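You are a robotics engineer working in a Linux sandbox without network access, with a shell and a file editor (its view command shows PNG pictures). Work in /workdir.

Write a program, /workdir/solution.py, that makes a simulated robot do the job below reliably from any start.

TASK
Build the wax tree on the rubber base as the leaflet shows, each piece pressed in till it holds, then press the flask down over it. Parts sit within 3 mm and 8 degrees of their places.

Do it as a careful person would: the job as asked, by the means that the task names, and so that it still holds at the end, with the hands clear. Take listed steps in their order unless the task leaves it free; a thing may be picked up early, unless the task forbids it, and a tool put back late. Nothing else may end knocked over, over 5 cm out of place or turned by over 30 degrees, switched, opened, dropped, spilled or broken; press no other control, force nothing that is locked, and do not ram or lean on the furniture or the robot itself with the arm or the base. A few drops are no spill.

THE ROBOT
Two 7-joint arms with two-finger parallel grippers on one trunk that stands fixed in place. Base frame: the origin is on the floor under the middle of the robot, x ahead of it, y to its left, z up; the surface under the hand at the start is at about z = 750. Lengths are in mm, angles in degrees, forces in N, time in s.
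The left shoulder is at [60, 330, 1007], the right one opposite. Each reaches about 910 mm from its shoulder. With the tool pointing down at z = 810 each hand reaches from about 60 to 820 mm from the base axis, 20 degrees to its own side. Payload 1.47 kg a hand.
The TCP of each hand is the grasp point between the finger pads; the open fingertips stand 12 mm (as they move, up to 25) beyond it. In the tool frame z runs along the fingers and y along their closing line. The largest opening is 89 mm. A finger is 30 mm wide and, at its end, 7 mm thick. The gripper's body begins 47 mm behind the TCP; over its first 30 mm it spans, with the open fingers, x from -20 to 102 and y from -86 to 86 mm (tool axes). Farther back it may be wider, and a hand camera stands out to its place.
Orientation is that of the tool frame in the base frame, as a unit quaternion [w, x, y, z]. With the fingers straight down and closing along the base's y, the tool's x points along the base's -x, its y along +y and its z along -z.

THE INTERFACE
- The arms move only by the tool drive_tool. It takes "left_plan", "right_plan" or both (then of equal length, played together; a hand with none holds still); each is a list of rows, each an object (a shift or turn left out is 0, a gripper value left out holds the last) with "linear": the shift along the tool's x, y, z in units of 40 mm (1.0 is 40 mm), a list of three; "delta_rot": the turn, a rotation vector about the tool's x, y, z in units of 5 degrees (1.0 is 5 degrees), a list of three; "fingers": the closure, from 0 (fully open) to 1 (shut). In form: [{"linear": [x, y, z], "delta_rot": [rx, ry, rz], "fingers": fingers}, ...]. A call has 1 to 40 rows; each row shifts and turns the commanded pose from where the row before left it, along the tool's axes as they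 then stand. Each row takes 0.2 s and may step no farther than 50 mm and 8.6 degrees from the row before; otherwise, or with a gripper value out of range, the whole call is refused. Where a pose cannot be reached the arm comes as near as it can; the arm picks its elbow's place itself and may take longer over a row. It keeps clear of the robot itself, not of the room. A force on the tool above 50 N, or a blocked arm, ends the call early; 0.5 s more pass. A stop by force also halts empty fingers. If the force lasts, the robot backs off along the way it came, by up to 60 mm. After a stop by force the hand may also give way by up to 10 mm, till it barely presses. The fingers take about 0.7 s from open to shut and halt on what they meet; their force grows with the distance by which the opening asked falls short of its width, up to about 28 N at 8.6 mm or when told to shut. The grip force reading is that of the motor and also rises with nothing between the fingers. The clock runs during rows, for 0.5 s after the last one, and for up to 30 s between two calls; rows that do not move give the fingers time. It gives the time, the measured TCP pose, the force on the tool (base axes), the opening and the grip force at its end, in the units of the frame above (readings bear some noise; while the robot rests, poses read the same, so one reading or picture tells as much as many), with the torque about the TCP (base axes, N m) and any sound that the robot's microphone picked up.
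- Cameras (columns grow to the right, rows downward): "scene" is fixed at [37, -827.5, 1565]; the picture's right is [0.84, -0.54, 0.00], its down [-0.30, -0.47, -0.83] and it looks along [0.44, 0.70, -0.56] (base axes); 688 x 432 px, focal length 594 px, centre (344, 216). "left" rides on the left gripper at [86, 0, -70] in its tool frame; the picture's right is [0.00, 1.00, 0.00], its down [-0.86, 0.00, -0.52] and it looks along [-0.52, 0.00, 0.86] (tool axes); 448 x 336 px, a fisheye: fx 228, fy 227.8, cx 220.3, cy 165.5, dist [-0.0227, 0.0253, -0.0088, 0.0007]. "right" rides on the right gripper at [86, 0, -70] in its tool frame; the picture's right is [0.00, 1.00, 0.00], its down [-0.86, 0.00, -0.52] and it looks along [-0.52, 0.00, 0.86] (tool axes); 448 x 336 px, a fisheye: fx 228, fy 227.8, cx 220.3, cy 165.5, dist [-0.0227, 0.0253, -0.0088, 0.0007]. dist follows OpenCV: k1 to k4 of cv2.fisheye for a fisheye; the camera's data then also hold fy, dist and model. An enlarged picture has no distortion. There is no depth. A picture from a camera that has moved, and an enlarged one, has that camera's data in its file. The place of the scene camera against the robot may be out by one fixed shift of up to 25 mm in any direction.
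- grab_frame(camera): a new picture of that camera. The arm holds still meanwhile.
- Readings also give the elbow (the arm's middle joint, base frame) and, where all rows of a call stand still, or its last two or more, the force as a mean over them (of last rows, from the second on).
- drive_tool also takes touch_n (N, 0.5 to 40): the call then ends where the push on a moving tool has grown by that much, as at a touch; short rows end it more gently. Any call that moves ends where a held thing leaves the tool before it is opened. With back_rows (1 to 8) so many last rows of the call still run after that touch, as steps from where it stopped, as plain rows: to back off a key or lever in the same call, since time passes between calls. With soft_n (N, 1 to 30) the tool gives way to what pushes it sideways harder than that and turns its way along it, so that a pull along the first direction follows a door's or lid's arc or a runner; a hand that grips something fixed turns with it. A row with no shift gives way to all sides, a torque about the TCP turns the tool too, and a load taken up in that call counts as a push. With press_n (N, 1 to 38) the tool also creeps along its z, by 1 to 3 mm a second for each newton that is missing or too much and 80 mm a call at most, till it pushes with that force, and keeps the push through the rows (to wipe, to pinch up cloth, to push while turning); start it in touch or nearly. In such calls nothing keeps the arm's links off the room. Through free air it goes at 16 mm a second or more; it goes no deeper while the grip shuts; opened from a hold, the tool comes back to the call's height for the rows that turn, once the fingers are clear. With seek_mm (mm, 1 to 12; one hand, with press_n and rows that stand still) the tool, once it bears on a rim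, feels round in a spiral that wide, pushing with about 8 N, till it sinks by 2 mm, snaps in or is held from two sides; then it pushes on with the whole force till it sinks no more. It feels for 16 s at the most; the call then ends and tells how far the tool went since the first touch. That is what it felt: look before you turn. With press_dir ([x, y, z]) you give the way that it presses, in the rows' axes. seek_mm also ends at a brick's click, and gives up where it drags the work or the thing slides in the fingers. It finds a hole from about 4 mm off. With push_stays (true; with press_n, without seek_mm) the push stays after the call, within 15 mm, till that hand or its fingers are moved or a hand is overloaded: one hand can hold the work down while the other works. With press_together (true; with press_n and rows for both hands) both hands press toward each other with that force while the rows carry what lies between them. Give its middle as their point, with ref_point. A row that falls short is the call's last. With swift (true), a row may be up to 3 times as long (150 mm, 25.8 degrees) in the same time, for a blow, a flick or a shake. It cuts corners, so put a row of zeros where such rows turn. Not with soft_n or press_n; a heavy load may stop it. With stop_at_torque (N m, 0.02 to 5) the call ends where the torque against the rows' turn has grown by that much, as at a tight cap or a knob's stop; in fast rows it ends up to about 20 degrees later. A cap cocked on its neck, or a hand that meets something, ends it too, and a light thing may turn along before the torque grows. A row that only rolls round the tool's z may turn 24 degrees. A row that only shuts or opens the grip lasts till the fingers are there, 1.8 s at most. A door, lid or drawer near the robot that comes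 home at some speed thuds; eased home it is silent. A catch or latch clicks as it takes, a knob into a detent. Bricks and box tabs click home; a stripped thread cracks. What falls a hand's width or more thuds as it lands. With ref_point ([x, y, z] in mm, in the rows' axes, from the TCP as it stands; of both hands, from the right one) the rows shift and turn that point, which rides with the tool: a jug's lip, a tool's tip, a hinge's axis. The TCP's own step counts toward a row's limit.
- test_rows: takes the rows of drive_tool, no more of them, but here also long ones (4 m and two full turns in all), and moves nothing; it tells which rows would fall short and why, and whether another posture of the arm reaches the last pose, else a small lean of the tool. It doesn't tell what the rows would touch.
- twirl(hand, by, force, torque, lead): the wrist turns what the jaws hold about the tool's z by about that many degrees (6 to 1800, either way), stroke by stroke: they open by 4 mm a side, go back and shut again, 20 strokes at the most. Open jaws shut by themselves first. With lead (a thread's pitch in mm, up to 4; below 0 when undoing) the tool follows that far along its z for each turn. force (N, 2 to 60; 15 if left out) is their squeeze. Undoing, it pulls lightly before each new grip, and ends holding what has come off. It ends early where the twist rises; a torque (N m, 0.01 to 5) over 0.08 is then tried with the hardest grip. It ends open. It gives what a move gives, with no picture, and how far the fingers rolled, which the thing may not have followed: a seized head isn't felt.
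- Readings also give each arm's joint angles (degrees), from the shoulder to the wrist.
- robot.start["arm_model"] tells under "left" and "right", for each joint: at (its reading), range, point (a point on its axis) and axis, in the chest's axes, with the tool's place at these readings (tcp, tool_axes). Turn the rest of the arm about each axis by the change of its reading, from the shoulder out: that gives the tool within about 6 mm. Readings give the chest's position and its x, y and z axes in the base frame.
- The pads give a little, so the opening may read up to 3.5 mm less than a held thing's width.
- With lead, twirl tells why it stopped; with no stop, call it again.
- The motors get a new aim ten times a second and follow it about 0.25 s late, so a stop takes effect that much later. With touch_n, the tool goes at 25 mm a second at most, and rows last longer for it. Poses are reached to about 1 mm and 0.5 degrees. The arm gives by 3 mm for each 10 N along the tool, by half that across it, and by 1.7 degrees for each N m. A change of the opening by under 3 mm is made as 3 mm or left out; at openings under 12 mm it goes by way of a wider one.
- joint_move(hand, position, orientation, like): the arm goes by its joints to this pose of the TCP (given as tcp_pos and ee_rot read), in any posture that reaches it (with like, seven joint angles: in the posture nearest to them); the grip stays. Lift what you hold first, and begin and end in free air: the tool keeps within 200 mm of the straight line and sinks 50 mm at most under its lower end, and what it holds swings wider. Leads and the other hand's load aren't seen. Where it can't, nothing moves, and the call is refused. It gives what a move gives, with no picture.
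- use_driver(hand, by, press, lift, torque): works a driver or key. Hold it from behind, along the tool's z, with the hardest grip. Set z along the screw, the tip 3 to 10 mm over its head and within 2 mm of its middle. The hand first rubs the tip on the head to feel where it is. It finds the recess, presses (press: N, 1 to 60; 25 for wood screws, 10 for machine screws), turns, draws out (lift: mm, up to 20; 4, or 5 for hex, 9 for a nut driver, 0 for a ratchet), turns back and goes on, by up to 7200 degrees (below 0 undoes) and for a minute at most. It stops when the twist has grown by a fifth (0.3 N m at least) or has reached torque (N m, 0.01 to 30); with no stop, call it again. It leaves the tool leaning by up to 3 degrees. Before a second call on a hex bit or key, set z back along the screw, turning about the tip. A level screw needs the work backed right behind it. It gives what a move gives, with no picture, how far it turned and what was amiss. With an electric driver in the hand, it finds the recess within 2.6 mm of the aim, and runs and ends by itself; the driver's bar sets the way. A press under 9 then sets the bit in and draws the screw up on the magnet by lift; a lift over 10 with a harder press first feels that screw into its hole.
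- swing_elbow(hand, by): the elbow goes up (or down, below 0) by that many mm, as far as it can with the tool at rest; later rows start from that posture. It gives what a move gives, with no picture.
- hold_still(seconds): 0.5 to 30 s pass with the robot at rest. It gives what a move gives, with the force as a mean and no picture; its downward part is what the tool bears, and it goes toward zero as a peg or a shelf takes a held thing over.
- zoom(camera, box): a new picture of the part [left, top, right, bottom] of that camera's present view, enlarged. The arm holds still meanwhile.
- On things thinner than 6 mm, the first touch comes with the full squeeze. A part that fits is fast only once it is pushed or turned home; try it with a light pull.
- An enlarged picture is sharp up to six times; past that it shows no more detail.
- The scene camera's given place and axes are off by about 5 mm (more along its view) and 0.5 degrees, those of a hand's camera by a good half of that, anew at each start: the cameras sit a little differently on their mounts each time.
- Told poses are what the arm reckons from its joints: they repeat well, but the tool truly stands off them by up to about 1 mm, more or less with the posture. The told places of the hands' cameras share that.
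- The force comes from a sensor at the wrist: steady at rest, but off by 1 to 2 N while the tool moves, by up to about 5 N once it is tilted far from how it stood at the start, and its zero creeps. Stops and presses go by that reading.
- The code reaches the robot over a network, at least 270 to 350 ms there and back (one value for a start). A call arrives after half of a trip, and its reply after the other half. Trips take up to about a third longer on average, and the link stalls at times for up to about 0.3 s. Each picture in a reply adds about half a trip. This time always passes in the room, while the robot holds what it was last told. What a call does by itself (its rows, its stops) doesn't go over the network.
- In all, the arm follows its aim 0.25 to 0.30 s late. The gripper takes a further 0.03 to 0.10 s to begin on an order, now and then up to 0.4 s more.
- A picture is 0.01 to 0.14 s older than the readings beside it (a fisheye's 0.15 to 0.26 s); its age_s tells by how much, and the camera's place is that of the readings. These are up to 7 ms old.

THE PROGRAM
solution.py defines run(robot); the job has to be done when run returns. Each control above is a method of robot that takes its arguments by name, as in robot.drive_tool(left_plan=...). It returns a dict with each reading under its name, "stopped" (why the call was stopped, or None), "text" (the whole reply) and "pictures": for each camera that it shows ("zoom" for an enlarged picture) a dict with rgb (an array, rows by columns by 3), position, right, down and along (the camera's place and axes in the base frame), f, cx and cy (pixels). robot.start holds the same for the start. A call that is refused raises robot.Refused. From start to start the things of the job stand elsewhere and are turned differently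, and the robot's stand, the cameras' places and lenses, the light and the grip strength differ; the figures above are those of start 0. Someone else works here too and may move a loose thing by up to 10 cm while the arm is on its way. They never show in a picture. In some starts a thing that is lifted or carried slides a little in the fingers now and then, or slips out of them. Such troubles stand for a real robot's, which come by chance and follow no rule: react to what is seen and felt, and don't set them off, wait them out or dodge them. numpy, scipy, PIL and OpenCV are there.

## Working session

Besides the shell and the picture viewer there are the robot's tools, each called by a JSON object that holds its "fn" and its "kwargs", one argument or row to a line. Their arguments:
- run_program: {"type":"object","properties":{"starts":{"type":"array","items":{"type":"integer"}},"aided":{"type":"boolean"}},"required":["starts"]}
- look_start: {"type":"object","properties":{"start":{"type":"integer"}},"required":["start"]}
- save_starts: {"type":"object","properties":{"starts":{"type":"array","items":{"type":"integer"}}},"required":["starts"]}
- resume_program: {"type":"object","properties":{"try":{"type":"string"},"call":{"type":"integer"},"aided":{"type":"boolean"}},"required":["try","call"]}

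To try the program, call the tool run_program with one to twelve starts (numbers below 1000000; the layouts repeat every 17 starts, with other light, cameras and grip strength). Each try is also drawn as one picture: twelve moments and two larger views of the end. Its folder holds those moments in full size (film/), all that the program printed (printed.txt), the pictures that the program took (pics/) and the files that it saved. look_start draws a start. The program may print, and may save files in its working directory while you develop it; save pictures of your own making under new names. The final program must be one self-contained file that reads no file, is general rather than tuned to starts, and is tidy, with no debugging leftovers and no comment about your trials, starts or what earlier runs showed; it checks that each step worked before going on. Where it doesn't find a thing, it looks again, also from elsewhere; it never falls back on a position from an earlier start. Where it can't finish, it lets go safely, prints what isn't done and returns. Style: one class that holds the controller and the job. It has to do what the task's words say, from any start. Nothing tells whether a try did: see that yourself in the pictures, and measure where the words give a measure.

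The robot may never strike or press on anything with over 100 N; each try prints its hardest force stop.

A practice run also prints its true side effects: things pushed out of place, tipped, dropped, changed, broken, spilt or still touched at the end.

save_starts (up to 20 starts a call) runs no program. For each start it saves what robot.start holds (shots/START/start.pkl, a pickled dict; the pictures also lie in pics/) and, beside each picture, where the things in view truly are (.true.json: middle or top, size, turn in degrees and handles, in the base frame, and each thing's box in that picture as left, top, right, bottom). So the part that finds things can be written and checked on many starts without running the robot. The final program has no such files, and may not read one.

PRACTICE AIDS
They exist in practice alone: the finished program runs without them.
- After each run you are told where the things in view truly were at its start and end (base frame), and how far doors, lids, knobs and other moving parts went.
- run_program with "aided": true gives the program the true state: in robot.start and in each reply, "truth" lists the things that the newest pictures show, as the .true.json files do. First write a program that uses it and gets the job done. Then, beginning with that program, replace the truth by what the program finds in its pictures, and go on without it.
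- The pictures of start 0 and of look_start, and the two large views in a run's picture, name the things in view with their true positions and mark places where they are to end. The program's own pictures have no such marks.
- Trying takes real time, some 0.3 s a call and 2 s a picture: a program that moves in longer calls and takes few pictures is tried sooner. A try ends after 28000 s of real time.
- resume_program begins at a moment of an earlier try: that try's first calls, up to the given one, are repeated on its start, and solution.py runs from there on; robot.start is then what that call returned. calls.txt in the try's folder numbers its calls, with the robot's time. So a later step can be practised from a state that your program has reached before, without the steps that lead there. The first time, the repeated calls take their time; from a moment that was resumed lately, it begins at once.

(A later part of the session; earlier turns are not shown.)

```bash
cd /workdir; ls; wc -l src/*.py; cat mk.sh
```

```text
bad.sh
bak
bench.py
crop.py
dbg.py
defl.py
dev
e1.py
ed.py
findpic.py
fingerfit.py
lay.py
leaf.pkl
lg.sh
log.txt
log2.txt
m3.pkl
maps.pkl
mk.sh
mkmaps.py
mont.py
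old_solution_018.py
pic.py
pics
plan_out.txt
plan_out2.txt
plan_out3.txt
pushes.py
pushes2.py
rec.pkl
replay.py
res.sh
runs
sh.sh
shapefit.py
shapefit2.py
shapelib.py
shots
solution.py
src
st.py
start0
t.py
t_board.py
t_edge.py
t_f.py
t_fl.py
t_fl2.py
t_flask.py
t_leaf.py
t_lie.py
t_map.py
t_mount.py
t_plan.py
t_rec.py
t_rec2.py
t_rim.py
t_room.py
t_stand.py
t_stem.py
t_stuck.py
t_tip.py
t_watch.py
t_zoom.py
v
xlib.py
zp.py
    75 src/a_geo.py
    95 src/b_shapes.py
   210 src/c_vision.py
   241 src/c_vision2.py
   180 src/d_arm.py
   151 src/d_grasp.py
   179 src/e1_control.py
   172 src/e2_map.py
   233 src/e3_plan.py
   311 src/e4_handle.py
   151 src/e5_job.py
  1998 total
#!/bin/bash
# ./mk.sh [dev file]  -> solution.py
cd /workdir; cat src/*.py "$@" > solution.py
```

```bash
cd /workdir; cat src/e5_job.py; cat dev/corner.py; cat dev/harness.py
```

```text
    # ------------------------------------------------------------ the job

    def still_seated(self, thing):
        """Whether a thing is in the seat where it was left; the tree is sought anew if the last look left doubt."""
        if thing.kind != 'flask':
            if min(thing.match, self.tree.match) > TREE_MATCH:
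                return True
            self.search_tree(self.hands)
        for hand in self.hands:
            self.park(self.other(hand))
            if self.overlook(hand, middle(thing), aside=130) and self.sight_thing(hand, thing, 2):
                return True
        return False

    def seen_again(self, thing):
        """A thing of the same kind, freshly seen from close by where the map has this one; None if there is none."""
        kind, spot, known = thing.kind, middle(thing), self.things
        for hand in self.hands[::1 if spot[1] > -80 else -1]:
            self.park(self.other(hand))
            if self.overlook(hand, spot, aside=130 * (kind == 'flask')):
                for size in (420,) if kind == 'flask' else (190, 420):
                    self.refresh(self.look(hand, spot, size), flask=kind == 'flask')
                    seen = [other for other in self.things if other.kind == kind and not any(other is old for old in known)]
                    if seen:
                        return min(seen, key=lambda other: np.linalg.norm(middle(other) - spot))
                break
        return None

    def locate(self, kind):
        """The handiest loose thing of that kind; None, and it is taken off the map, if it isn't where the map has it."""
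        thing = min((thing for thing in self.things if thing.kind == kind),
                    key=lambda thing: (not thing.seat, self.snags_at(middle(thing)), np.linalg.norm(middle(thing)[:2] - WORK_SPOT)))
        found = (thing if self.still_seated(thing) else None) if thing.seat else self.seen_again(thing)
        if not found:
            self.things = [other for other in self.things if other is not thing]
            self.snags.append(middle(thing))
        return found

    def carry(self, hand, plan):
        """Lifts the load and brings it to a goal of the plan; tells whether it got there."""
        places = inverse(self.tree.pose) @ np.array([plan.goal, *plan.goals])
        for attempt in range(4):
            if not self.lift(hand):
                return False
            if self.tree.match <= TREE_MATCH and plan.aim != 'table' and not self.search_tree([self.other(hand), hand]):
                return False
            self.park(self.other(hand))
            load, goals = hand.load, self.tree.pose @ places
            way = self.placing(hand, load.kind, inverse(load.sure_grip)[None], load.width, goals, self.obstacles())
            if not way and np.abs(difference(load.first_grip, load.grip)).max() > 5:
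                return False
            goal, joints = (way.goal, way.putting) if way else (goals[0], plan.putting)
            if plan.aim == 'table':
                return self.set_down(hand, goal, joints)
            if self.insert(hand, plan.seat, goal, joints, tree_seen=attempt > 0):
                return True
        self.lift(hand)
        return False

    def move(self, thing, plan):
        """Carries out one move of a thing; tells whether that went as planned."""
        hand, number = plan.hand, len(self.tree.parts)
        if plan.aim == 'drag':
            return self.drag(thing, plan)
        if not self.pick(thing, plan):
            return False
        sits_well = angle_between(thing.pose[:3, 2], Z) < 3 and not self.snags_at(middle(thing)) % 2
        in_seat = thing.seat == number and (self.snapped or sits_well)
        if not (in_seat and self.twist(hand, plan.goal) or self.snapped or self.carry(hand, plan)):
            return False
        return plan.aim == 'table' or self.leave_in_seat(hand, plan)

    def leave_in_seat(self, hand, plan):
        """Lets go of the load in its seat, pressed home if that is the aim; tells whether it stays as planned."""
        kind, seat = hand.load.kind, self.seat(plan.seat)
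        part = thing_at(kind, upright(hand.pose @ hand.load.grip, apply(self.tree.pose @ seat, LOOSE * Z)), 1)
        part.seat, part.parts = plan.seat, [(sunk(part.shape, DEPTHS[kind] * ('tier' not in kind)), np.eye(4))]
        if plan.aim == 'home' and kind != 'flask':
            self.press(hand, plan.seat)
        self.release(hand)
        if kind == 'flask':
            self.press_flask(hand)
        self.things.append(part)
        there = any(self.sight_thing(hand, part, doubt) for doubt in (1, 4))
        if not (self.snapped and plan.aim == 'home'):
            return there and plan.aim == 'seat'
        self.things.pop()
        yaw = heading(part.pose[:3, 0]) - heading(self.tree.pose[:3, 0])
        self.tree.parts.append((part.parts[0][0], upright(turn(Z, wrapped(yaw, part.shape.period)), seat[:3, 3])))
        return True

    def start_tree(self, base):
        self.things = [thing for thing in self.things if thing is not base]
        self.tree = body([(SHAPES['base'], np.eye(4))], shift([*base.pose[:2, 3], TABLE]), 1)
        self.tree.pose, self.tree.match = self.tree.pose @ turn(Z, self.best_heading()), base.match

    def in_base(self, thing):
        return not thing.seat and thing.kind != 'flask' and np.linalg.norm((middle(thing) - self.tree.pose[:3, 3])[:2]) < FLASK_RADIUS

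    def mapped(self, kind):
        return any(thing.kind == kind for thing in self.things)

    def seek(self, kind):
        """Surveys the table till a thing of that kind shows, which may lie hidden under the tree; tells whether one has."""
        for attempt in range(5):
            if attempt > 1 and kind not in ('base', 'flask'):
                self.tip_out()
            self.survey()
            if self.mapped(kind):
                return True
        return False

    def add_part(self):
        """Puts the next part in its place; tells whether it is home."""
        left, kind, snags, self.snapped = len(self.wanted()), self.wanted()[0], len(self.snags), False
        for _ in range(ATTEMPTS):
            if len(self.snags) > snags + 1 or not self.mapped(kind):
                snags = len(self.snags)
                if not self.seek(kind):
                    return False
            thing = self.locate(kind)
            if thing and kind == 'base':
                self.start_tree(thing)
            elif thing and self.in_base(thing):
                self.tip_out()
            elif thing:
                plan = self.route(thing)
                if not (plan and self.move(thing, plan)):
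                    self.snags.append(middle(thing))
                    if plan:
                        self.recover(plan.hand)
            if len(self.wanted()) < left:
                self.things = [thing for thing in self.things if thing.kind in self.wanted()]
                return True
        return False

    def build(self):
        """Does the job as far as it can be done, and leaves the hands empty and clear."""
        while self.wanted() and self.add_part():
            pass
        for hand in self.hands:
            self.park(hand)
        if self.wanted():
            print('Not done; still to be put in:', ', '.join(self.wanted()))
        else:
            print('The tree is built and the flask is pressed down over it.')


def run(robot):
    WaxTreeBuilder(robot).build()

def experiment(b):
    b.add_part()
    rings = [t for t in b.things if t.kind in ('signet', 'dome')]
    rings.sort(key=lambda t: -(t.kind == 'dome') * 1000 - np.linalg.norm(middle(t)[:2] - WORK_SPOT) + 3 * min(b.gaps(apply(t.pose, RING_CENTRE * Z), b.obstacles(without=t)), 40))
    for k, old in enumerate(rings[:4]):
        t = b.seen_again(old)
        if not t: say('RES not seen'); continue
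        plan = b.plan(t, b.free_places(t), corner_grasps)
        if plan:
            ok = b.move(t, Record(**vars(plan), aim='table', seat=None, goals=b.free_places(t)))
            say('RES corner', describe(t), 'lean %.0f' % angle_between(plan.grasp.tool[:3, 2], -Z), 'off %.0f' % wrapped(heading(plan.grasp.tool[:3, 2]) - heading(t.pose[:3, 2])), plan.hand.name, ok)
            if not ok: b.recover(plan.hand)
            t = b.seen_again(min((o for o in b.things if o.kind == t.kind), key=lambda o: np.linalg.norm(middle(o) - plan.hand.pose[:3, 3])))
            if not t: say('RES not seen'); continue
            say('RES   then', describe(t))
        plan = b.plan_drag(t)
        if plan:
            was = middle(t); off = wrapped(heading(plan.tool[:3, 2]) - heading(t.pose[:3, 2])); way = wrapped(heading(plan.way) - heading(t.pose[:3, 2]))
            ok = b.drag(t, plan); t = b.seen_again(t)
            say('RES drag', ok, 'lean %.0f off %.0f way %.0f' % (angle_between(plan.tool[:3, 2], -Z), off, way), t and describe(t), t and '%.0f/%.0f' % (np.linalg.norm(middle(t) - was), np.linalg.norm(plan.way)))


import time, pickle, traceback, sys
np.set_printoptions(precision=1, suppress=True, linewidth=170)
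LOG = open('log.txt', 'w'); LOG2 = open('log2.txt', 'w')
STATE = Record(t=0, n=0, truth=[], pics=0, save=True, calls=0, depth=0)
def say(*a):
    print('[%d %.0f]' % (STATE.calls, STATE.t) + ' ' * STATE.depth, *a, file=LOG); LOG.flush()
def overlay_save(view, placed, tag, back=0):
    k = 2
    im = cv2.resize(view.rgb[:, :, ::-1].copy(), None, fx=k, fy=k, interpolation=cv2.INTER_CUBIC)
    for o in (outlines(view, placed) if placed else []):
        if len(o[0]):
            for u, v in project(view, o[0])[0]: cv2.circle(im, (int((u + .5) * k), int((v + .5) * k)), 1, (255, 255, 0), -1)
    cv2.putText(im, tag, (130, 28), 0, .9, (0, 255, 255), 2)
    cv2.imwrite('o%04d.jpg' % (STATE.calls + back), im, [1, 85])
def watch(robot):
    for name in ('drive_tool', 'joint_move', 'zoom', 'grab_frame', 'hold_still', 'swing_elbow'):
        def wrap(f, name=name):
            def g(**k):
                try: r = f(**k)
                except robot.Refused as e:
                    say('!! REFUSED', name, str(e)[:300]); raise
                STATE.calls += 1; STATE.splits = 0; STATE.t = r.get('time_s', STATE.t); STATE.last = r
                print(STATE.calls, name, *['%s %s o%s F%s M%s E%s J%s' % (h[0], r[h + '_tcp_pos'], r[h + '_opening'], r[h + '_contact_force'], r[h + '_moment'], np.int32(r[h + '_elbow']), np.int32(r[h + '_joint angles'])) for h in ('left', 'right') if h + '_tcp_pos' in r and (h + '_plan' in k or k.get('hand') == h)], k.get('press_n', ''), file=LOG2, flush=True)
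                if r.get('truth'): STATE.truth = r['truth']
                if r.get('stopped'):
                    s = r['stopped']; say(*(('touch', s[11:17]) if 'as much as was asked' in s else ('!! stopped', name, s[:160])))
                if k.get('seek_mm'): say('SEEK', r['text'][:r['text'].find('time_s')][-300:].replace('\n', ' '))
                for line in r.get('text', '').split('\n'):
                    if 'sound' in line.lower() or 'heard' in line.lower(): say(line[:200], k.get('press_n', ''), [(x, r[x]) for x in r if 'hear' in x or 'sound' in x])
                return r
            return g
        setattr(robot, name, wrap(getattr(robot, name)))
def describe(t):
    return '%s %s tilt %.0f s%.2f m%.2f' % (t.kind, middle(t), angle_between(t.pose[:3, 2], Z), t.score, t.match)
_fit = fit
def fit(bodies, views, reaches=(3, 2, 1.2, 0.7, 0.5)):
    who = sys._getframe(1).f_code.co_name
    if who == 'fit_tree': who = sys._getframe(2).f_code.co_name
    before = [b.pose for b in bodies]
    _fit(bodies, views, reaches)
    if who == 'note_grip': LOG2.write('guess m%.2f s%.0f %s' % (bodies[0].match, bodies[0].support, (difference(before[0], bodies[0].pose).reshape(2, 3) @ bodies[0].axes).ravel()) + '\n')
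    elif who not in ('recognise', 'calibrate', 'search_tree', 'find_base') and any(b.doubt.any() for b in bodies):
        if STATE.save:
            for k, v in enumerate(views): overlay_save(v, [(s, b.pose @ p) for b in bodies for s, p in b.parts], who, k + 1 - len(views))
        say('fit', who, *['| m%.2f n%d s%.0f %s' % (b.match, b.count, b.support, ' '.join('%.1f' % x for x in (difference(p, b.pose).reshape(2, 3) @ b.axes).ravel())) for b, p in zip(bodies, before) if b.doubt.any()])
def trace(b, *names):
    for name in names:
        def wrap(f, name=name):
            def g(*a, **k):
                t = time.time(); STATE.depth += 1; r = f(*a, **k); STATE.depth -= 1
                h = [x for x in a if any(x is y for y in b.hands)] or [x.hand for x in a if hasattr(x, 'hand')]
                extra = '%s %s o%.1f F%s' % (h[0].name[0], h[0].pose[:3, 3], h[0].opening, h[0].force) if h else ''
                if h and h[0].load and b.tree and name in ('lower', 'press', 'sits'):
                    extra += ' tip%s' % (inverse(b.tree.pose) @ h[0].pose @ h[0].load.grip)[:3, 3]
                if name == 'watch': w = b.other(a[0]); extra = '%s eye %s' % (w.station, (w.pose @ CAMERA)[:3, 3] - (a[1] @ a[0].load.grip)[:3, 3])
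                if name == 'survey': extra = 'missing %d wall %.0f front %.0f' % (len(b.wanted()) - len(b.things), b.wall, b.front)
                if name == 'locate' and r: extra = describe(r)
                if name.startswith('press') and not b.snapped: extra += ' !! no snap'
                if name == 'route':
                    extra = a[0].kind + ('' if r is None else ' drag %s %s' % (r.hand.name, r.way) if r.aim == 'drag' else ' %s %s %s %s room %.1f %.1f ease %.0f z%s take%s put%s' % (r.aim, r.seat, r.choose.__name__, r.hand.name, r.room, r.there, r.comfort, (r.goal @ inverse(a[0].pose) @ r.grasp.tool)[:3, 2], np.int32(r.taking), np.int32(r.putting)))
                say(name, '!! False' if r is not None and not isinstance(r, Record) and not r and name not in ('lower', 'twist') else r if isinstance(r, (bool, np.bool_, str, type(None))) else '', extra, '(%.0fs)' % (time.time() - t))
                return r
            return g
        setattr(b, name, wrap(getattr(b, name)))
def checkpoints(b):
    def wrap(f):
        def g(*a):
            if len(b.snags) >= globals().get('MOST_SNAGS', 14): raise RuntimeError('snags')
            pickle.dump({k: v for k, v in vars(b).items() if k != 'robot' and not callable(v)}, open('state_%d.pkl' % STATE.calls, 'wb'))
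            say('=== part', len(b.tree.parts) if b.tree else 0, a[0]); return f(*a)
        return g
    b.locate = wrap(b.locate)
def grips(b):
    def wrap(f):
        def g(hand, held, views):
            before = hand.load.grip; r = f(hand, held, views); d = difference(before, hand.load.grip)
            if held.match < 0.5 or not r or np.abs(d / [2, 2, 2, 6, 6, 6]).max() > 1: say('GRIP', r if r else '!! lost', 'm%.2f' % held.match, d)
            return r
        return g
    b.note_grip = wrap(b.note_grip)
TRACED = 'route locate survey pick lift twist insert press lower set_down move search_tree recover still_seated sits watch drag press_flask tip_out plan_tipping'.split()
def run(robot):
    watch(robot)
    try:
        if 'RESUME' in globals():
            b = object.__new__(WaxTreeBuilder); vars(b).update(pickle.loads(RESUME[1])); b.robot = robot; STATE.calls = RESUME[0]
        else: b = WaxTreeBuilder(robot)
        trace(b, *[n for n in TRACED if hasattr(b, n)]); checkpoints(b); grips(b)
        if 'experiment' in globals(): experiment(b)
        else: b.build()
        h = b.hands[0]; c = apply(b.tree.pose, 90 * Z)
        if b.overlook(h, c, aside=130): b.look(h, c, 300)
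    except Exception:
        say('!! ERROR', 'snags' if 'Error: snags' in traceback.format_exc() else traceback.format_exc()[-700:])
    say('END')
```

```bash
cd /workdir; cat src/e3_plan.py src/e4_handle.py
```

```text
    # ------------------------------------------------------------ planning

    def plan(self, thing, goals, choose=grasps):
        """The best hand and grasp to take a thing from where it lies to one of the goal poses; None if there is none."""
        ways = choose(thing)
        if not (ways and len(goals)):
            return None
        tools = np.array([way.tool for way in ways])
        others, own = self.obstacles(without=thing), apply(thing.pose, thing.shape.skin)
        room = self.swept_room([shift(rise * Z) @ tools @ shift(-back * Z) for back, rise in ((0, 0), (15, 0), (35, 0), (45, 40))], ways[0].opening, np.vstack([others, own]))
        usable = np.flatnonzero((room > LEAST_ROOM) & (clearance(tools, ways[0].width + 2, own) > 0))
        options, snags = [], self.snags_at(middle(thing))
        for hand in self.hands if len(usable) else []:
            taking, comfort = self.working_postures(hand, tools[usable])
            merit = np.array([ways[index].merit for index in usable]) + room_merit(room[usable])
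            merit += self.random.uniform(0, min(1.5 * snags, 4), len(merit))
            option = self.placing(hand, thing.kind, inverse(thing.pose) @ tools[usable], ways[0].width, goals, others, merit, comfort)
            if option:
                options.append(Record(**vars(option), grasp=ways[usable[option.index]], choose=choose,
                                      taking=taking[option.index], room=room[usable[option.index]]))
        return max(options, key=lambda option: option.merit + 1.5 * option.hand.side + self.random.uniform(0, 4 * snags), default=None)

    def snags_at(self, spot):
        """How often something has failed at a spot; the more often, the more the next plan is left to chance."""
        return sum(np.linalg.norm(spot - other) < 25 for other in self.snags)

    def placing(self, hand, kind, holds, width, goals, points, merit=(0,), comfort=(90,)):
        """The best of the ways to bring a part, with the tool at one of these holds on it, to one of the goals."""
        hold, goal = (index.ravel() for index in np.indices((len(holds), len(goals))))
        places = goals[goal] @ holds[hold]
        fitting = (places[:, 2, 2] < 0.05) & (places[:, 2, 0] > -0.55) & (np.take(comfort, hold) >= LEAST_EASE)
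        hold, goal, places = hold[fitting], goal[fitting], places[fitting]
        if not len(places):
            return None
        room = self.swept_room([places, shift(12 * Z) @ places, places @ shift(-15 * Z)], release_opening(width), points)
        merit = np.take(merit, hold) + room_merit(room)
        ranked = np.flatnonzero(room > LEAST_ROOM)
        ranked = ranked[np.argsort(-merit[ranked], kind='stable')]
        for batch in (ranked[first:first + 120] for first in range(0, len(ranked), 120)):
            joints, easy = self.working_postures(hand, places[batch], 170 if kind == 'flask' else 70)
            easy = np.minimum(easy, np.take(comfort, hold[batch]))
            total = np.where(easy >= LEAST_EASE, merit[batch] + 0.3 * np.minimum(easy, 15), -np.inf)
            if np.isfinite(total.max()):
                best = batch[total.argmax()]
                return Record(hand=hand, index=hold[best], goal=goals[goal[best]], putting=joints[total.argmax()],
                              merit=total.max(), there=room[best], comfort=easy[total.argmax()])
        return None

    def swept_room(self, stages, opening, points):
        """The least room that each tool pose has over the stages of its way."""
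        least = np.full(len(stages[0]), np.inf)
        for tools in stages:
            free = least > 0
            if free.any():
                least[free] = np.minimum(least[free], self.room(tools[free], opening, points))
        return least

    def working_postures(self, hand, tools, rise=70):
        """Postures for these poses, and their ease there and a little higher up; less if the wrist flips on the way down."""
        joints, comfort = postures(hand.arm, tools, self.wall)
        higher, reached = solve_arm(hand.arm, shift(rise * Z) @ tools, joints, 12)
        highest, in_reach = solve_arm(hand.arm, shift(190 * Z) @ tools, higher, 12)
        flip = np.abs(highest - joints)[:, 4] * in_reach
        return joints, np.min([comfort, np.where(reached, ease(hand.arm, higher, self.wall), -1000), 35 - flip / 2], axis=0)

    def ease_of_taking(self, tools, opening, points):
        """For each tool pose how easily one of the hands gets there."""
        comfort = np.max([self.working_postures(hand, tools)[1] for hand in self.hands], axis=0)
        return np.minimum(comfort, 10 * self.room(tools, opening, points))

    def ease_from_above(self, spot, yaws):
        """For each yaw how easily a hand comes down on a spot with its fingers closing along that yaw."""
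        pitches = np.array([0, 15, 30] * 2)
        tools = np.array([shift(spot) @ turn(Z, yaw + side) @ turn(Y, pitch) @ turn(Y, 180)
                          for yaw in yaws for side, pitch in zip([90] * 3 + [-90] * 3, pitches)])
        comfort = np.max([self.working_postures(hand, tools)[1] + 2 * hand.side for hand in self.hands], axis=0)
        comfort = np.minimum(comfort, self.room(tools, 20, np.zeros((1, 3)), 30))
        return (np.minimum(comfort, 15).reshape(len(yaws), -1) - 0.1 * pitches).max(axis=1)

    def best_heading(self):
        """The heading of the tree that is nearest to the leaflet's and has all its cups within easy reach."""
        yaws = np.arange(-90, 90, 10)
        comfort = np.min([self.ease_from_above(apply(self.tree.pose, cup + 135 * Z), yaws) for cup in CUPS], axis=0)
        return yaws[np.argmax(comfort - 0.03 * np.abs(yaws))]

    def seat(self, number):
        """The pose, on the base, of the part of that number."""
        bearer, place = SEATS[number]
        return self.tree.parts[bearer][1] @ shift(place)

    def seats(self, number, period):
        """The poses of a part in the seat of that number, turned by each multiple of the period."""
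        return np.array([self.tree.pose @ self.seat(number) @ turn(Z, yaw) for yaw in range(0, 360, period)])

    def rests(self, kind, number, least_room):
        """The poses in which a part may be left loosely in a seat, to be taken again from above with that much room."""
        goals = shift((8 if kind == 'stem' else 2.2) * Z) @ self.seats(number, 15)
        if kind not in RINGS:
            return goals
        ways = top_grasps(thing_at(kind, shift(LOOSE * Z), 0), *FACES[kind], (90,), (0,), (0, -4, 4, -8, 8))
        tools, points = (self.seats(number, 15)[:, None] @ np.array([way.tool for way in ways])).reshape(-1, 4, 4), self.obstacles()
        taking, leaving = (self.room(tools, opening, points).reshape(len(goals), -1)
                           for opening in (ways[0].opening, release_opening(ways[0].width)))
        home = np.where(goals[:, :3, 0] @ goals[0, :3, 0] > 0, 0, len(goals) // 2)
        comfort = self.ease_from_above(goals[0, :3, 3] + 45 * Z, [heading(goal[:3, 0]) for goal in goals])
        return goals[(comfort >= min(comfort.max() - 2, 8)) & np.any((taking > least_room) & (leaving[home] > min(least_room, 1)), axis=1)]

    def routes(self, thing):
        """The moves that bring a thing on, the best first: their aim, seat, grasps and goal poses."""
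        kind, number = thing.kind, len(self.tree.parts)
        if stands(thing):
            homes = self.seats(number, max(thing.shape.period, 15))
            if thing.seat == number:
                yield 'home', number, grasps, homes[[np.argmax(homes[:, :3, 0] @ thing.pose[:3, 0])]]
            yield 'home', number, grasps, homes
        if thing.seat:
            return
        if self.snags_at(middle(thing)) % 3 == 2 and not stands(thing):
            yield 'table', None, rough_grasps, self.free_places(thing)
        spares = [later for later in range(len(SEATS) - 1, number, -1) if SEATS[later][0] == SEATS[number][0] and kind in RINGS]
        seats = [number] * (kind != 'flask') + [later for later in spares if BUILD_ORDER[later] in RINGS]
        for least_room, seat in itertools.product((1.6, LEAST_ROOM) if kind in RINGS else (0,), seats):
            for choose in [grasps] + [rough_grasps] * bool(stands(thing)):
                yield 'seat', seat, choose, self.rests(kind, seat, least_room)
        if not (kind in RINGS and stands(thing)):
            for choose in (grasps, rough_grasps, end_grasps, corner_grasps):
                yield 'table', None, choose, self.free_places(thing)

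    def route(self, thing):
        """The plan for a thing's next move; None if it has none.  A ring or the stem may first have to be laid flat or drawn out."""
        ring, snags, sweep = thing.kind in RINGS, self.snags_at(middle(thing)), None
        fallen = not (thing.seat or stands(thing) and self.on_board(thing)) if ring else thing.kind == 'stem' and not stands(thing)
        if fallen and ring and on_edge(thing):
            sweep = self.plan_topple(thing) if snags % 2 == stands(thing) else None
        elif fallen and ring and snags % 3 == 2:
            sweep = self.plan_drag(thing)
        if sweep:
            return sweep
        for aim, seat, choose, goals in self.routes(thing):
            plan = self.plan(thing, goals, choose)
            if plan:
                return Record(**vars(plan), aim=aim, seat=seat, goals=goals)
        if fallen:
            return self.plan_topple(thing) if ring and on_edge(thing) else self.plan_drag(thing)
        return None

    def plan_sweep(self, thing, tools, way, sinking):
        """The best hand and pose to take the fingers along a way, after sinking by so much; None if there is none."""
        stages = [shift(part * way + rise * Z) @ tools for part in np.linspace(0, 1, 5) for rise in (0, 30, 60)]
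        room = self.swept_room(stages, LEAST_OPENING, self.obstacles(without=thing))
        tools, room, options = tools[room > 0], room[room > 0], []
        for hand in self.hands if len(tools) else []:
            joints, comfort = self.working_postures(hand, tools)
            comfort = np.minimum(comfort, self.working_postures(hand, shift(way) @ tools)[1])
            merit = room_merit(room) + 0.3 * np.minimum(comfort, 15) + self.random.uniform(0, self.snags_at(middle(thing)), len(tools))
            options += [Record(aim='drag', hand=hand, tool=tools[index], way=way, sinking=sinking, taking=joints[index], merit=merit[index])
                        for index in np.flatnonzero(comfort >= LEAST_EASE)]
        return max(options, key=lambda option: option.merit, default=None)

    def plan_topple(self, ring):
        """A sweep that lays flat a ring that stands on its edge; None if there is none."""
        way = 40 * unit(ring.pose[:3, 0] * [1, 1, 0])
        for tools in (pushers(ring), shift(3 * Z) @ hooks(ring, way)):
            plans = [self.plan_sweep(ring, shift(-side * way / 2) @ tools, side * way, 0) for side in (1, -1)]
            if any(plans):
                return max(filter(None, plans), key=lambda plan: plan.merit)
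        return None

    def plan_drag(self, thing):
        """A sweep that drags a lying ring, or rolls the stem, to where there is more room; None if there is none."""
        points = self.obstacles(without=thing)
        yaws = heading(thing.pose[:3, 2]) + np.array([90, -90]) if thing.kind == 'stem' else range(0, 360, 15)
        ways = np.array([apply(turn(Z, yaw), length * X) for yaw in yaws for length in (40, 70, 100, 140, 180)])
        paths = apply(thing.pose, RING_CENTRE * Z) + ways[:, None] * np.linspace(0, 1, 25)[:, None]
        gaps = self.gaps(paths, points)
        clear = (gaps.min(axis=1) > min(gaps[0, 0] - 1, 20)) & (paths[:, -1, 0] > min(self.near_edge(), paths[0, 0, 0]))
        ways, ends = ways[clear], paths[clear, -1]
        merit = [np.mean(self.ease_of_taking(shift(end + 20 * Z) @ DOWNWARD, 28, points) > LEAST_EASE)
                 - np.linalg.norm(end[:2] - WORK_SPOT) / 500 - np.linalg.norm(way) / 1000 for way, end in zip(ways, ends)]
        merit = merit + self.random.uniform(0, 0.1 * self.snags_at(middle(thing)), len(ways))
        plans = (self.plan_sweep(thing, hooks(thing, way), way, HOOKING.get(thing.kind, 10)) for way in ways[np.argsort(-merit)])
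        return max(itertools.islice(filter(None, plans), 5), key=lambda plan: plan.merit, default=None)

    def plan_tipping(self):
        """The best hand and way to lift the base by its rim and turn it over above a clear spot; None if there is none."""
        tools, points, options = rim_grasps(self.tree.pose), self.obstacles(), []
        room = np.minimum(self.room(tools, RIM_OPENING, points), self.room(shift(15 * Z) @ tools @ shift(-60 * Z), RIM_OPENING, points))
        tools, room = tools[room > -3], room[room > -3]
        height = max(75 + max(pose[2, 3] + 2 * shape.middle[2] for shape, pose in self.tree.parts), 145)
        spots = np.unique(self.free_places(thing_at('base', self.tree.pose, 1))[:, :3, 3], axis=0)
        for hand, spot in itertools.product(self.hands if len(tools) else [], spots + height * Z):
            joints, comfort = self.working_postures(hand, tools)
            highs = np.array([frame(tool[:3, :3], spot) for tool in tools]) @ turn(Y, 14)
            there, reached = solve_arm(hand.arm, highs, joints)
            rolls = -180 * np.sign(there[:, 6])
            comfort = np.min([comfort, *(ease(hand.arm, there + part * np.outer(rolls, np.eye(7)[6]), self.wall) for part in (0, 1)),
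                              self.room(highs, RIM_OPENING, points, 30) - 15, 45 - np.abs(there - joints).max(axis=1) / 2], axis=0)
            merit = np.minimum(room, 1) + 0.3 * np.minimum(comfort, 15) + self.random.uniform(0, 2, len(tools))
            options += [Record(hand=hand, taking=joints[index], merit=merit[index],
                               way=[tools[index], shift((height - 25) * Z) @ tools[index],
                                    *(highs[index] @ turn(Z, part * rolls[index]) for part in (0, 0.5, 1))])
                        for index in np.flatnonzero(reached & (comfort >= LEAST_EASE))]
        return max(options, key=lambda option: option.merit, default=None)

    def near_edge(self):
        """The least x at which the table is sure to bear a thing."""
        return max(MAP[board_cells(self.wood)][:, 0].min(initial=520) + 30, 380)

    def gaps(self, spots, points):
        """How far spots on the table are from the points and from the leaflet's foot."""
        if self.leaflet is not None:
            points = np.vstack([points, apply(self.leaflet, np.linspace(-Y, Y, 200) * LEAFLET_WIDTH / 2)])
        return cKDTree(points[:, :2]).query(spots[..., :2])[0]

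    def free_places(self, thing):
        """Poses of a thing as it lies, or of the flask on end, on clear spots of the table where it is easy to take."""
        points = self.obstacles(without=thing)
        spots = np.array([(x, y, TABLE) for x in np.arange(self.near_edge(), min(660, self.front), 20) for y in range(-200, 330, 20)])
< truncated lines 220-282 >
...ad.shape.middle), 3 * load.shape.middle[2] + 10)
            held = self.held_body(hand, 1)
            fit([held], [view], narrowing(4))
            self.note_grip(hand, held, [view])
        return self.holds(hand)

    def fit_tree(self, views, doubt, others=()):
        """Fits the tree, which may have slid by so much, along with other bodies; tells whether it is there."""
        tree = self.tree
        before = tree.pose
        tree.pose, tree.doubt = upright(before, [*before[:2, 3], TABLE]), np.array([doubt, doubt, 0.3, 0.1, 0.1, doubt])
        seated = [thing for thing in self.things if thing.seat]
        for thing in seated:
            thing.doubt = np.array([doubt, doubt, 0.5, 3, 3, 8])
        fit([tree, *seated, *others], views, narrowing(3 * doubt))
        for thing in seated:
            thing.pose = upright(thing.pose, apply(tree.pose @ self.seat(thing.seat), LOOSE * Z))
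        return tree.match > TREE_MATCH

    def sight_up(self, hand, size, doubt):
        """Fits the load and the tree in this hand's picture and the watching hand's; tells whether both are there."""
        spot, watcher = (hand.pose @ hand.load.grip)[:3, 3], self.other(hand)
        views = [self.look(hand, spot, size)]
        if watcher.station == 'watching':
            views.append(self.look(watcher, spot, size))
            views[1].doubt = 3
            fit([body(self.tree.parts, self.tree.pose, 0)], views[1:], narrowing(8))
        held = self.held_body(hand, 1.5)
        there = self.fit_tree(views, doubt, [held])
        views[-1].doubt = 0
        return there and self.note_grip(hand, held, views)

    def tree_stays(self, hand):
        """Whether the tree is still in its place, as far as the loaded hand's camera can tell."""
        view = self.look(hand, apply(self.tree.pose, 50 * Z), 200)
        showing = outlines(view, [(shape, self.tree.pose @ pose) for shape, pose in self.tree.parts])
        return sum(len(points) for points, _ in showing) < 150 or self.fit_tree([view], 4, [self.held_body(hand, 0)])

    def search_tree(self, hands):
        """Looks from above for the tree, which may have been moved and turned; tells whether it was found."""
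        before = self.tree.pose
        for hand, offset in itertools.product(hands, SURVEY_OFFSETS):
            spot = before[:3, 3] + np.multiply(offset, [1, 1, 0])
            self.park(self.other(hand))
            if not self.overlook(hand, spot):
                continue
            view = self.look(hand, spot, 420)
            screen_off(view, self.leaflet_screens())
            found = upright(before, find_base(view).pose[:3, 3])
            guesses = [body(self.tree.parts, found @ turn(Z, yaw), (3, 3, 0.3, 0.1, 0.1, 6)) for yaw in range(-180, 180, 12)]
            for guess in guesses:
                fit([guess], [view], (5, 3, 2))
            best = max(guesses, key=lambda guess: guess.match - 3e-4 * abs(difference(before, guess.pose)[5]))
            if best.match > 0.5:
                for thing in self.things:
                    thing.pose = best.pose @ inverse(before) @ thing.pose if thing.seat else thing.pose
                self.tree.pose = best.pose
                return self.fit_tree([self.look(hand, apply(best.pose, 50 * Z), 200)], 2)
        return False

    def sight_thing(self, hand, thing, doubt):
        """Fits a thing afresh in a close picture; tells whether it still is about where it was."""
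        before, view = thing.pose, self.look(hand, middle(thing), 3 * thing.shape.middle[2] + 20 + 40 * bool(thing.seat))
        if thing.seat and thing.kind != 'flask':
            return self.fit_tree([view], max(doubt, 1.7)) and thing.match > 0.4
        on_table = thing.kind == 'flask' and not thing.seat
        thing.doubt = doubt * np.array([1.5, 1.5, 0.4, 0.1, 0.1, 1.5] if on_table else [1, 1, 2, 3, 3, 3])
        fit([thing], [view], narrowing(4 * doubt))
        if not thing.seat:
            self.settle(thing, view)
        return thing.match > 0.5 and np.abs(difference(before, thing.pose)).max() < 15

    # ------------------------------------------------------------ handling

    def pick(self, thing, plan):
        """Shuts the fingers on a thing as planned; tells whether they hold it.

        A thing may lean in its seat, so after a snag there the fingers come wider apart.
        """
        hand, grasp = plan.hand, plan.grasp
        self.park(self.other(hand))
        if not self.cruise(hand, grasp.tool @ shift(-45 * Z), plan.taking):
            return False
        self.set_opening(hand, grasp.opening + 4.5 * bool(thing.seat and self.snags_at(middle(thing)) % 2))
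        if not self.come_down(hand, grasp.tool @ shift(-45 * Z)):
            return False
        for back, doubt in ((15, 2), (2 * grasp.rests, 0.7)):
            if not self.sight_thing(hand, thing, doubt):
                return False
            grasp = min(plan.choose(thing), key=lambda other: np.abs(difference(grasp.tool, other.tool)).sum())
            touched = not self.glide(hand, grasp.tool @ shift(-back * Z), step=4, touch_n=TOUCH)
            if apply(inverse(grasp.tool), hand.pose[:3, 3])[2] < -back - (2 if touched else 5):
                self.glide(hand, hand.pose @ shift(-30 * Z), step=8)
                return False
        if grasp.rests:
            self.lower(hand, 6, step=0.5)
        spot = apply(inverse(hand.pose), grasp.spot) * [1, 0, 1]
        grip = shift(spot - apply(inverse(grasp.tool), grasp.spot)) @ inverse(grasp.tool) @ thing.pose
        self.set_opening(hand, 0)
        hand.load = Record(kind=thing.kind, shape=thing.shape, width=grasp.width, by_faces=thing.kind in RINGS and grasp.width < 15,
                           spot=spot, grip=grip, first_grip=grip, sure_grip=grip, source=thing.pose, sunk=0)
        self.things = [other for other in self.things if other is not thing]
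        return self.holds(hand)

    def lift(self, hand):
        """Lifts the load clear and sees how it sits; tells whether it came along."""
        load = hand.load
        load.sunk, foot = 0, self.foot(hand)
        rise = max(25, TREE_HEIGHT - foot[2]) if load.kind == 'flask' and np.hypot(*foot[:2]) < FLASK_RADIUS else 25
        return self.holds(hand) and self.glide(hand, shift(rise * Z) @ hand.pose, step=5) and self.examine(hand)

    def twist(self, hand, goal):
        """Turns a load that stands in its seat to the goal's yaw; tells whether there was room for that."""
        now = hand.pose @ hand.load.grip
        axis, yaw = shift(now[:3, 3]), wrapped(heading(goal[:3, 0]) - heading(now[:3, 0]))
        tools = np.array([axis @ turn(Z, part) @ inverse(axis) @ hand.pose for part in np.linspace(0, yaw, int(abs(yaw) / 6.5) + 2)[1:]])
        joints, reached = solve_arm(hand.arm, tools, [hand.joints] * len(tools))
        return (reached.all() and ease(hand.arm, joints, self.wall).min() > 0
                and self.room(tools, hand.opening, self.obstacles()).min() > 0 and self.glide(hand, *tools))

    def insert(self, hand, number, goal, joints, tree_seen):
        """Brings the load into a seat, as far as the goal or as it goes without force; tells whether it is in."""
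        load, place = hand.load, inverse(self.tree.pose) @ goal
        depth = self.seat(number)[2, 3] + DEPTHS[load.kind] - place[2, 3]

        def over(height):
            return shift((depth + height) * Z) @ self.tree.pose @ place @ inverse(load.grip)

        def fits():
            return (np.linalg.norm(difference(hand.pose, over(0))[3:]) < 12
                    and self.room(over(-6)[None], release_opening(load.width), self.obstacles())[0] > -3)

        size, heights = (170, [155, 100, 45, 6]) if load.kind == 'flask' else (80, [20, 6])
        heights += [HOVER] * 4
        if not (self.cruise(hand, over(heights[0]), joints) and (tree_seen or self.tree_stays(hand))
                and self.come_down(hand, over(heights[0]))):
            return False
        if load.kind != 'flask':
            self.watch(hand, over(HOVER))
        for above, below in zip(heights, heights[1:]):
            if not (self.sight_up(hand, size + 2 * min(above, 35), 2 if above > 6 else 1) and fits()):
                return False
            miss = difference(hand.pose @ load.grip, over(above) @ load.grip)
            if not self.glide(hand, over(above), over(below), step=5, touch_n=TOUCH):
                return False
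            if above == HOVER and np.abs(miss[:2]).max() < 0.5 and abs(miss[2]) < 1.5:
                break
        self.lower(hand, HOVER + depth, force=SEATING)
        load.sunk = (over(0) - hand.pose)[2, 3] * ('tier' not in load.kind)
        return self.snapped or self.sight_up(hand, size + 10, 1.7) and self.sits(hand, number)

    def sits(self, hand, number):
        """Whether the load's lower end is in the seat of that number; the more off its middle it seems, the deeper it has to be."""
        offset = self.foot(hand) - self.seat(number)[:3, 3]
        aside = max(np.hypot(*offset[:2]), 1.5)
        return aside < 3 and -3 < offset[2] < DEPTHS[hand.load.kind] - aside

    def press(self, hand, number):
        """Pushes a part down till it snaps into the seat of that number, unless it gives way.

        A part snaps only when it is in line with its seat; a cup bends outward under the push, so a ring is leaned along with it.
        """
        kind, place, first = BUILD_ORDER[number], self.seat(number), hand.pose
        on_arm, foot = np.hypot(*place[:2, 3]) > 1, self.tree.pose @ place @ turn(Z, heading(place[:3, 3]))
        rows = rows_through([first, foot @ turn(Y, BEND * on_arm) @ inverse(foot) @ first], 1) + [{}] * 8
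        for force in PRESSES[kind] * np.array([1, HARDER]):
            if (self.snapped or hand.pose[2, 3] < first[2, 3] - DEPTHS[kind] - 3
                    or self.drive(hand, rows, press_n=float(force), press_dir=(-hand.pose[2, :3]).tolist())['stopped']):
                break

    def press_flask(self, hand):
        """Presses the flask home with a fingertip on each side of its rim.

        The arm yields outward under the push, so the fingertips stand side by side as seen from its shoulder.
        """
        above = apply(self.tree.pose @ self.seat(-1), (FLASK_LENGTH + DEPTHS['flask'] + fingertip(STRADDLE) + 35) * Z)
        outward = shift(above) @ turn(Z, heading(above - hand.arm.points[0]))
        choices = np.array(list(itertools.product((0, 6, 12, 24), range(0, 360, 15))))
        tools = np.array([outward @ turn(Y, -lean) @ turn(Z, yaw) @ turn(X, 180) @ shift(35 * Z) for lean, yaw in choices])
        joints, comfort = self.working_postures(hand, tools)
        best = np.argmax(np.minimum(comfort, self.room(tools, STRADDLE, self.obstacles())) - 0.1 * np.abs(wrapped(choices, 180)).sum(axis=1))
        if comfort[best] < 0 or not self.travel(hand, shift(20 * Z) @ tools[best], joints[best]):
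            return
        self.set_opening(hand, STRADDLE)
        if self.glide(hand, tools[best], step=8) and self.lower(hand, DEPTHS['flask'] + 4):
            self.press(hand, -1)
        any(self.glide(hand, shift(20 * Z) @ tools[best], step=8) for _ in range(2))

    def release(self, hand):
        """Opens the fingers a little and draws them back."""
        self.set_opening(hand, release_opening(hand.load.width))
        hand.load = None
        self.glide(hand, hand.pose @ shift(-30 * Z), step=8)

    def drag(self, thing, plan):
        """Sweeps the fingers along the table, through or against a thing; tells whether they went the whole way."""
        hand = plan.hand
        self.park(self.other(hand))
        if not self.cruise(hand, plan.tool, plan.taking):
            return False
        self.set_opening(hand, LEAST_OPENING)
        if not self.come_down(hand, shift(25 * Z) @ plan.tool):
            return False
        self.lower(hand, 25 + plan.sinking, step=1)
        dragged = hand.pose[2, 3] < plan.tool[2, 3] + 1.5 and self.glide(hand, shift(plan.way) @ hand.pose, step=5, touch_n=BUMP)
        self.glide(hand, shift(30 * Z) @ hand.pose, step=5)
        thing.pose = shift((hand.pose - plan.tool)[:3, 3] * [1, 1, 0] * (not stands(thing))) @ thing.pose
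        return dragged

    def tip_out(self):
        """Lifts the base with the tree, tips out what has fallen into it, and puts it back."""
        plan = self.search_tree(self.hands) and self.plan_tipping()
        if not plan:
            return
        hand, (rim, *way) = plan.hand, plan.way
        over = shift(15 * Z) @ rim
        self.park(self.other(hand))
        if not self.cruise(hand, over @ shift(-60 * Z), plan.taking):
            return
        self.set_opening(hand, RIM_OPENING)
        if self.come_down(hand, over @ shift(-60 * Z)) and self.glide(hand, over, shift(2 * Z) @ rim, rim, step=3, touch_n=TOUCH):
            self.set_opening(hand, 0)
            if hand.opening > EMPTY and self.glide(hand, over, step=3):
                done = sum(1 for _ in itertools.takewhile(lambda pose: self.glide(hand, pose, step=15), way))
                self.glide(hand, *way[:done][::-1], over, step=15, touch_n=BUMP)
                self.lower(hand, 20)
            self.set_opening(hand, RIM_OPENING)
        self.glide(hand, shift(15 * Z) @ hand.pose, shift(15 * Z) @ hand.pose @ shift(-60 * Z), step=5)
        self.search_tree(self.hands)

    def set_down(self, hand, goal, joints):
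        """Puts the load on the table; tells whether it got there."""
        load = hand.load

        def over(height):
            tool = goal @ inverse(load.grip)
            return shift((TABLE + height - self.extremes(hand, tool)[:, 2].min()) * Z) @ tool

        if not self.travel(hand, over(25), joints):
            return False
        if self.examine(hand) and np.linalg.norm(difference(hand.pose, over(25))[3:]) < 20:
            self.glide(hand, over(25), over(8), step=5, touch_n=TOUCH)
        self.lower(hand, 35)
        self.things.append(thing_at(load.kind, hand.pose @ load.grip, 1))
        self.release(hand)
        return True

    def recover(self, hand):
        """Frees the hand after a move that failed; what it still holds is put on the table."""
        load = hand.load
        if load and hand.opening > EMPTY:
            self.park(self.other(hand))
            goals = self.free_places(thing_at(load.kind, load.source, 1))
            for grip in (load.grip, load.first_grip):
                way = self.placing(hand, load.kind, inverse(grip)[None], load.width, goals, self.obstacles())
                if way and self.set_down(hand, way.goal @ inverse(grip) @ load.grip, way.putting):
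                    return
            if self.set_down(hand, load.source @ inverse(load.first_grip) @ load.grip, None):
                return
            any(self.lower(hand, 75, step=2) for _ in range(6))
        if load:
            self.things.append(thing_at(load.kind, laid(load.kind, hand.pose[:3, 3], 0, 90), 1))
            self.release(hand)
```

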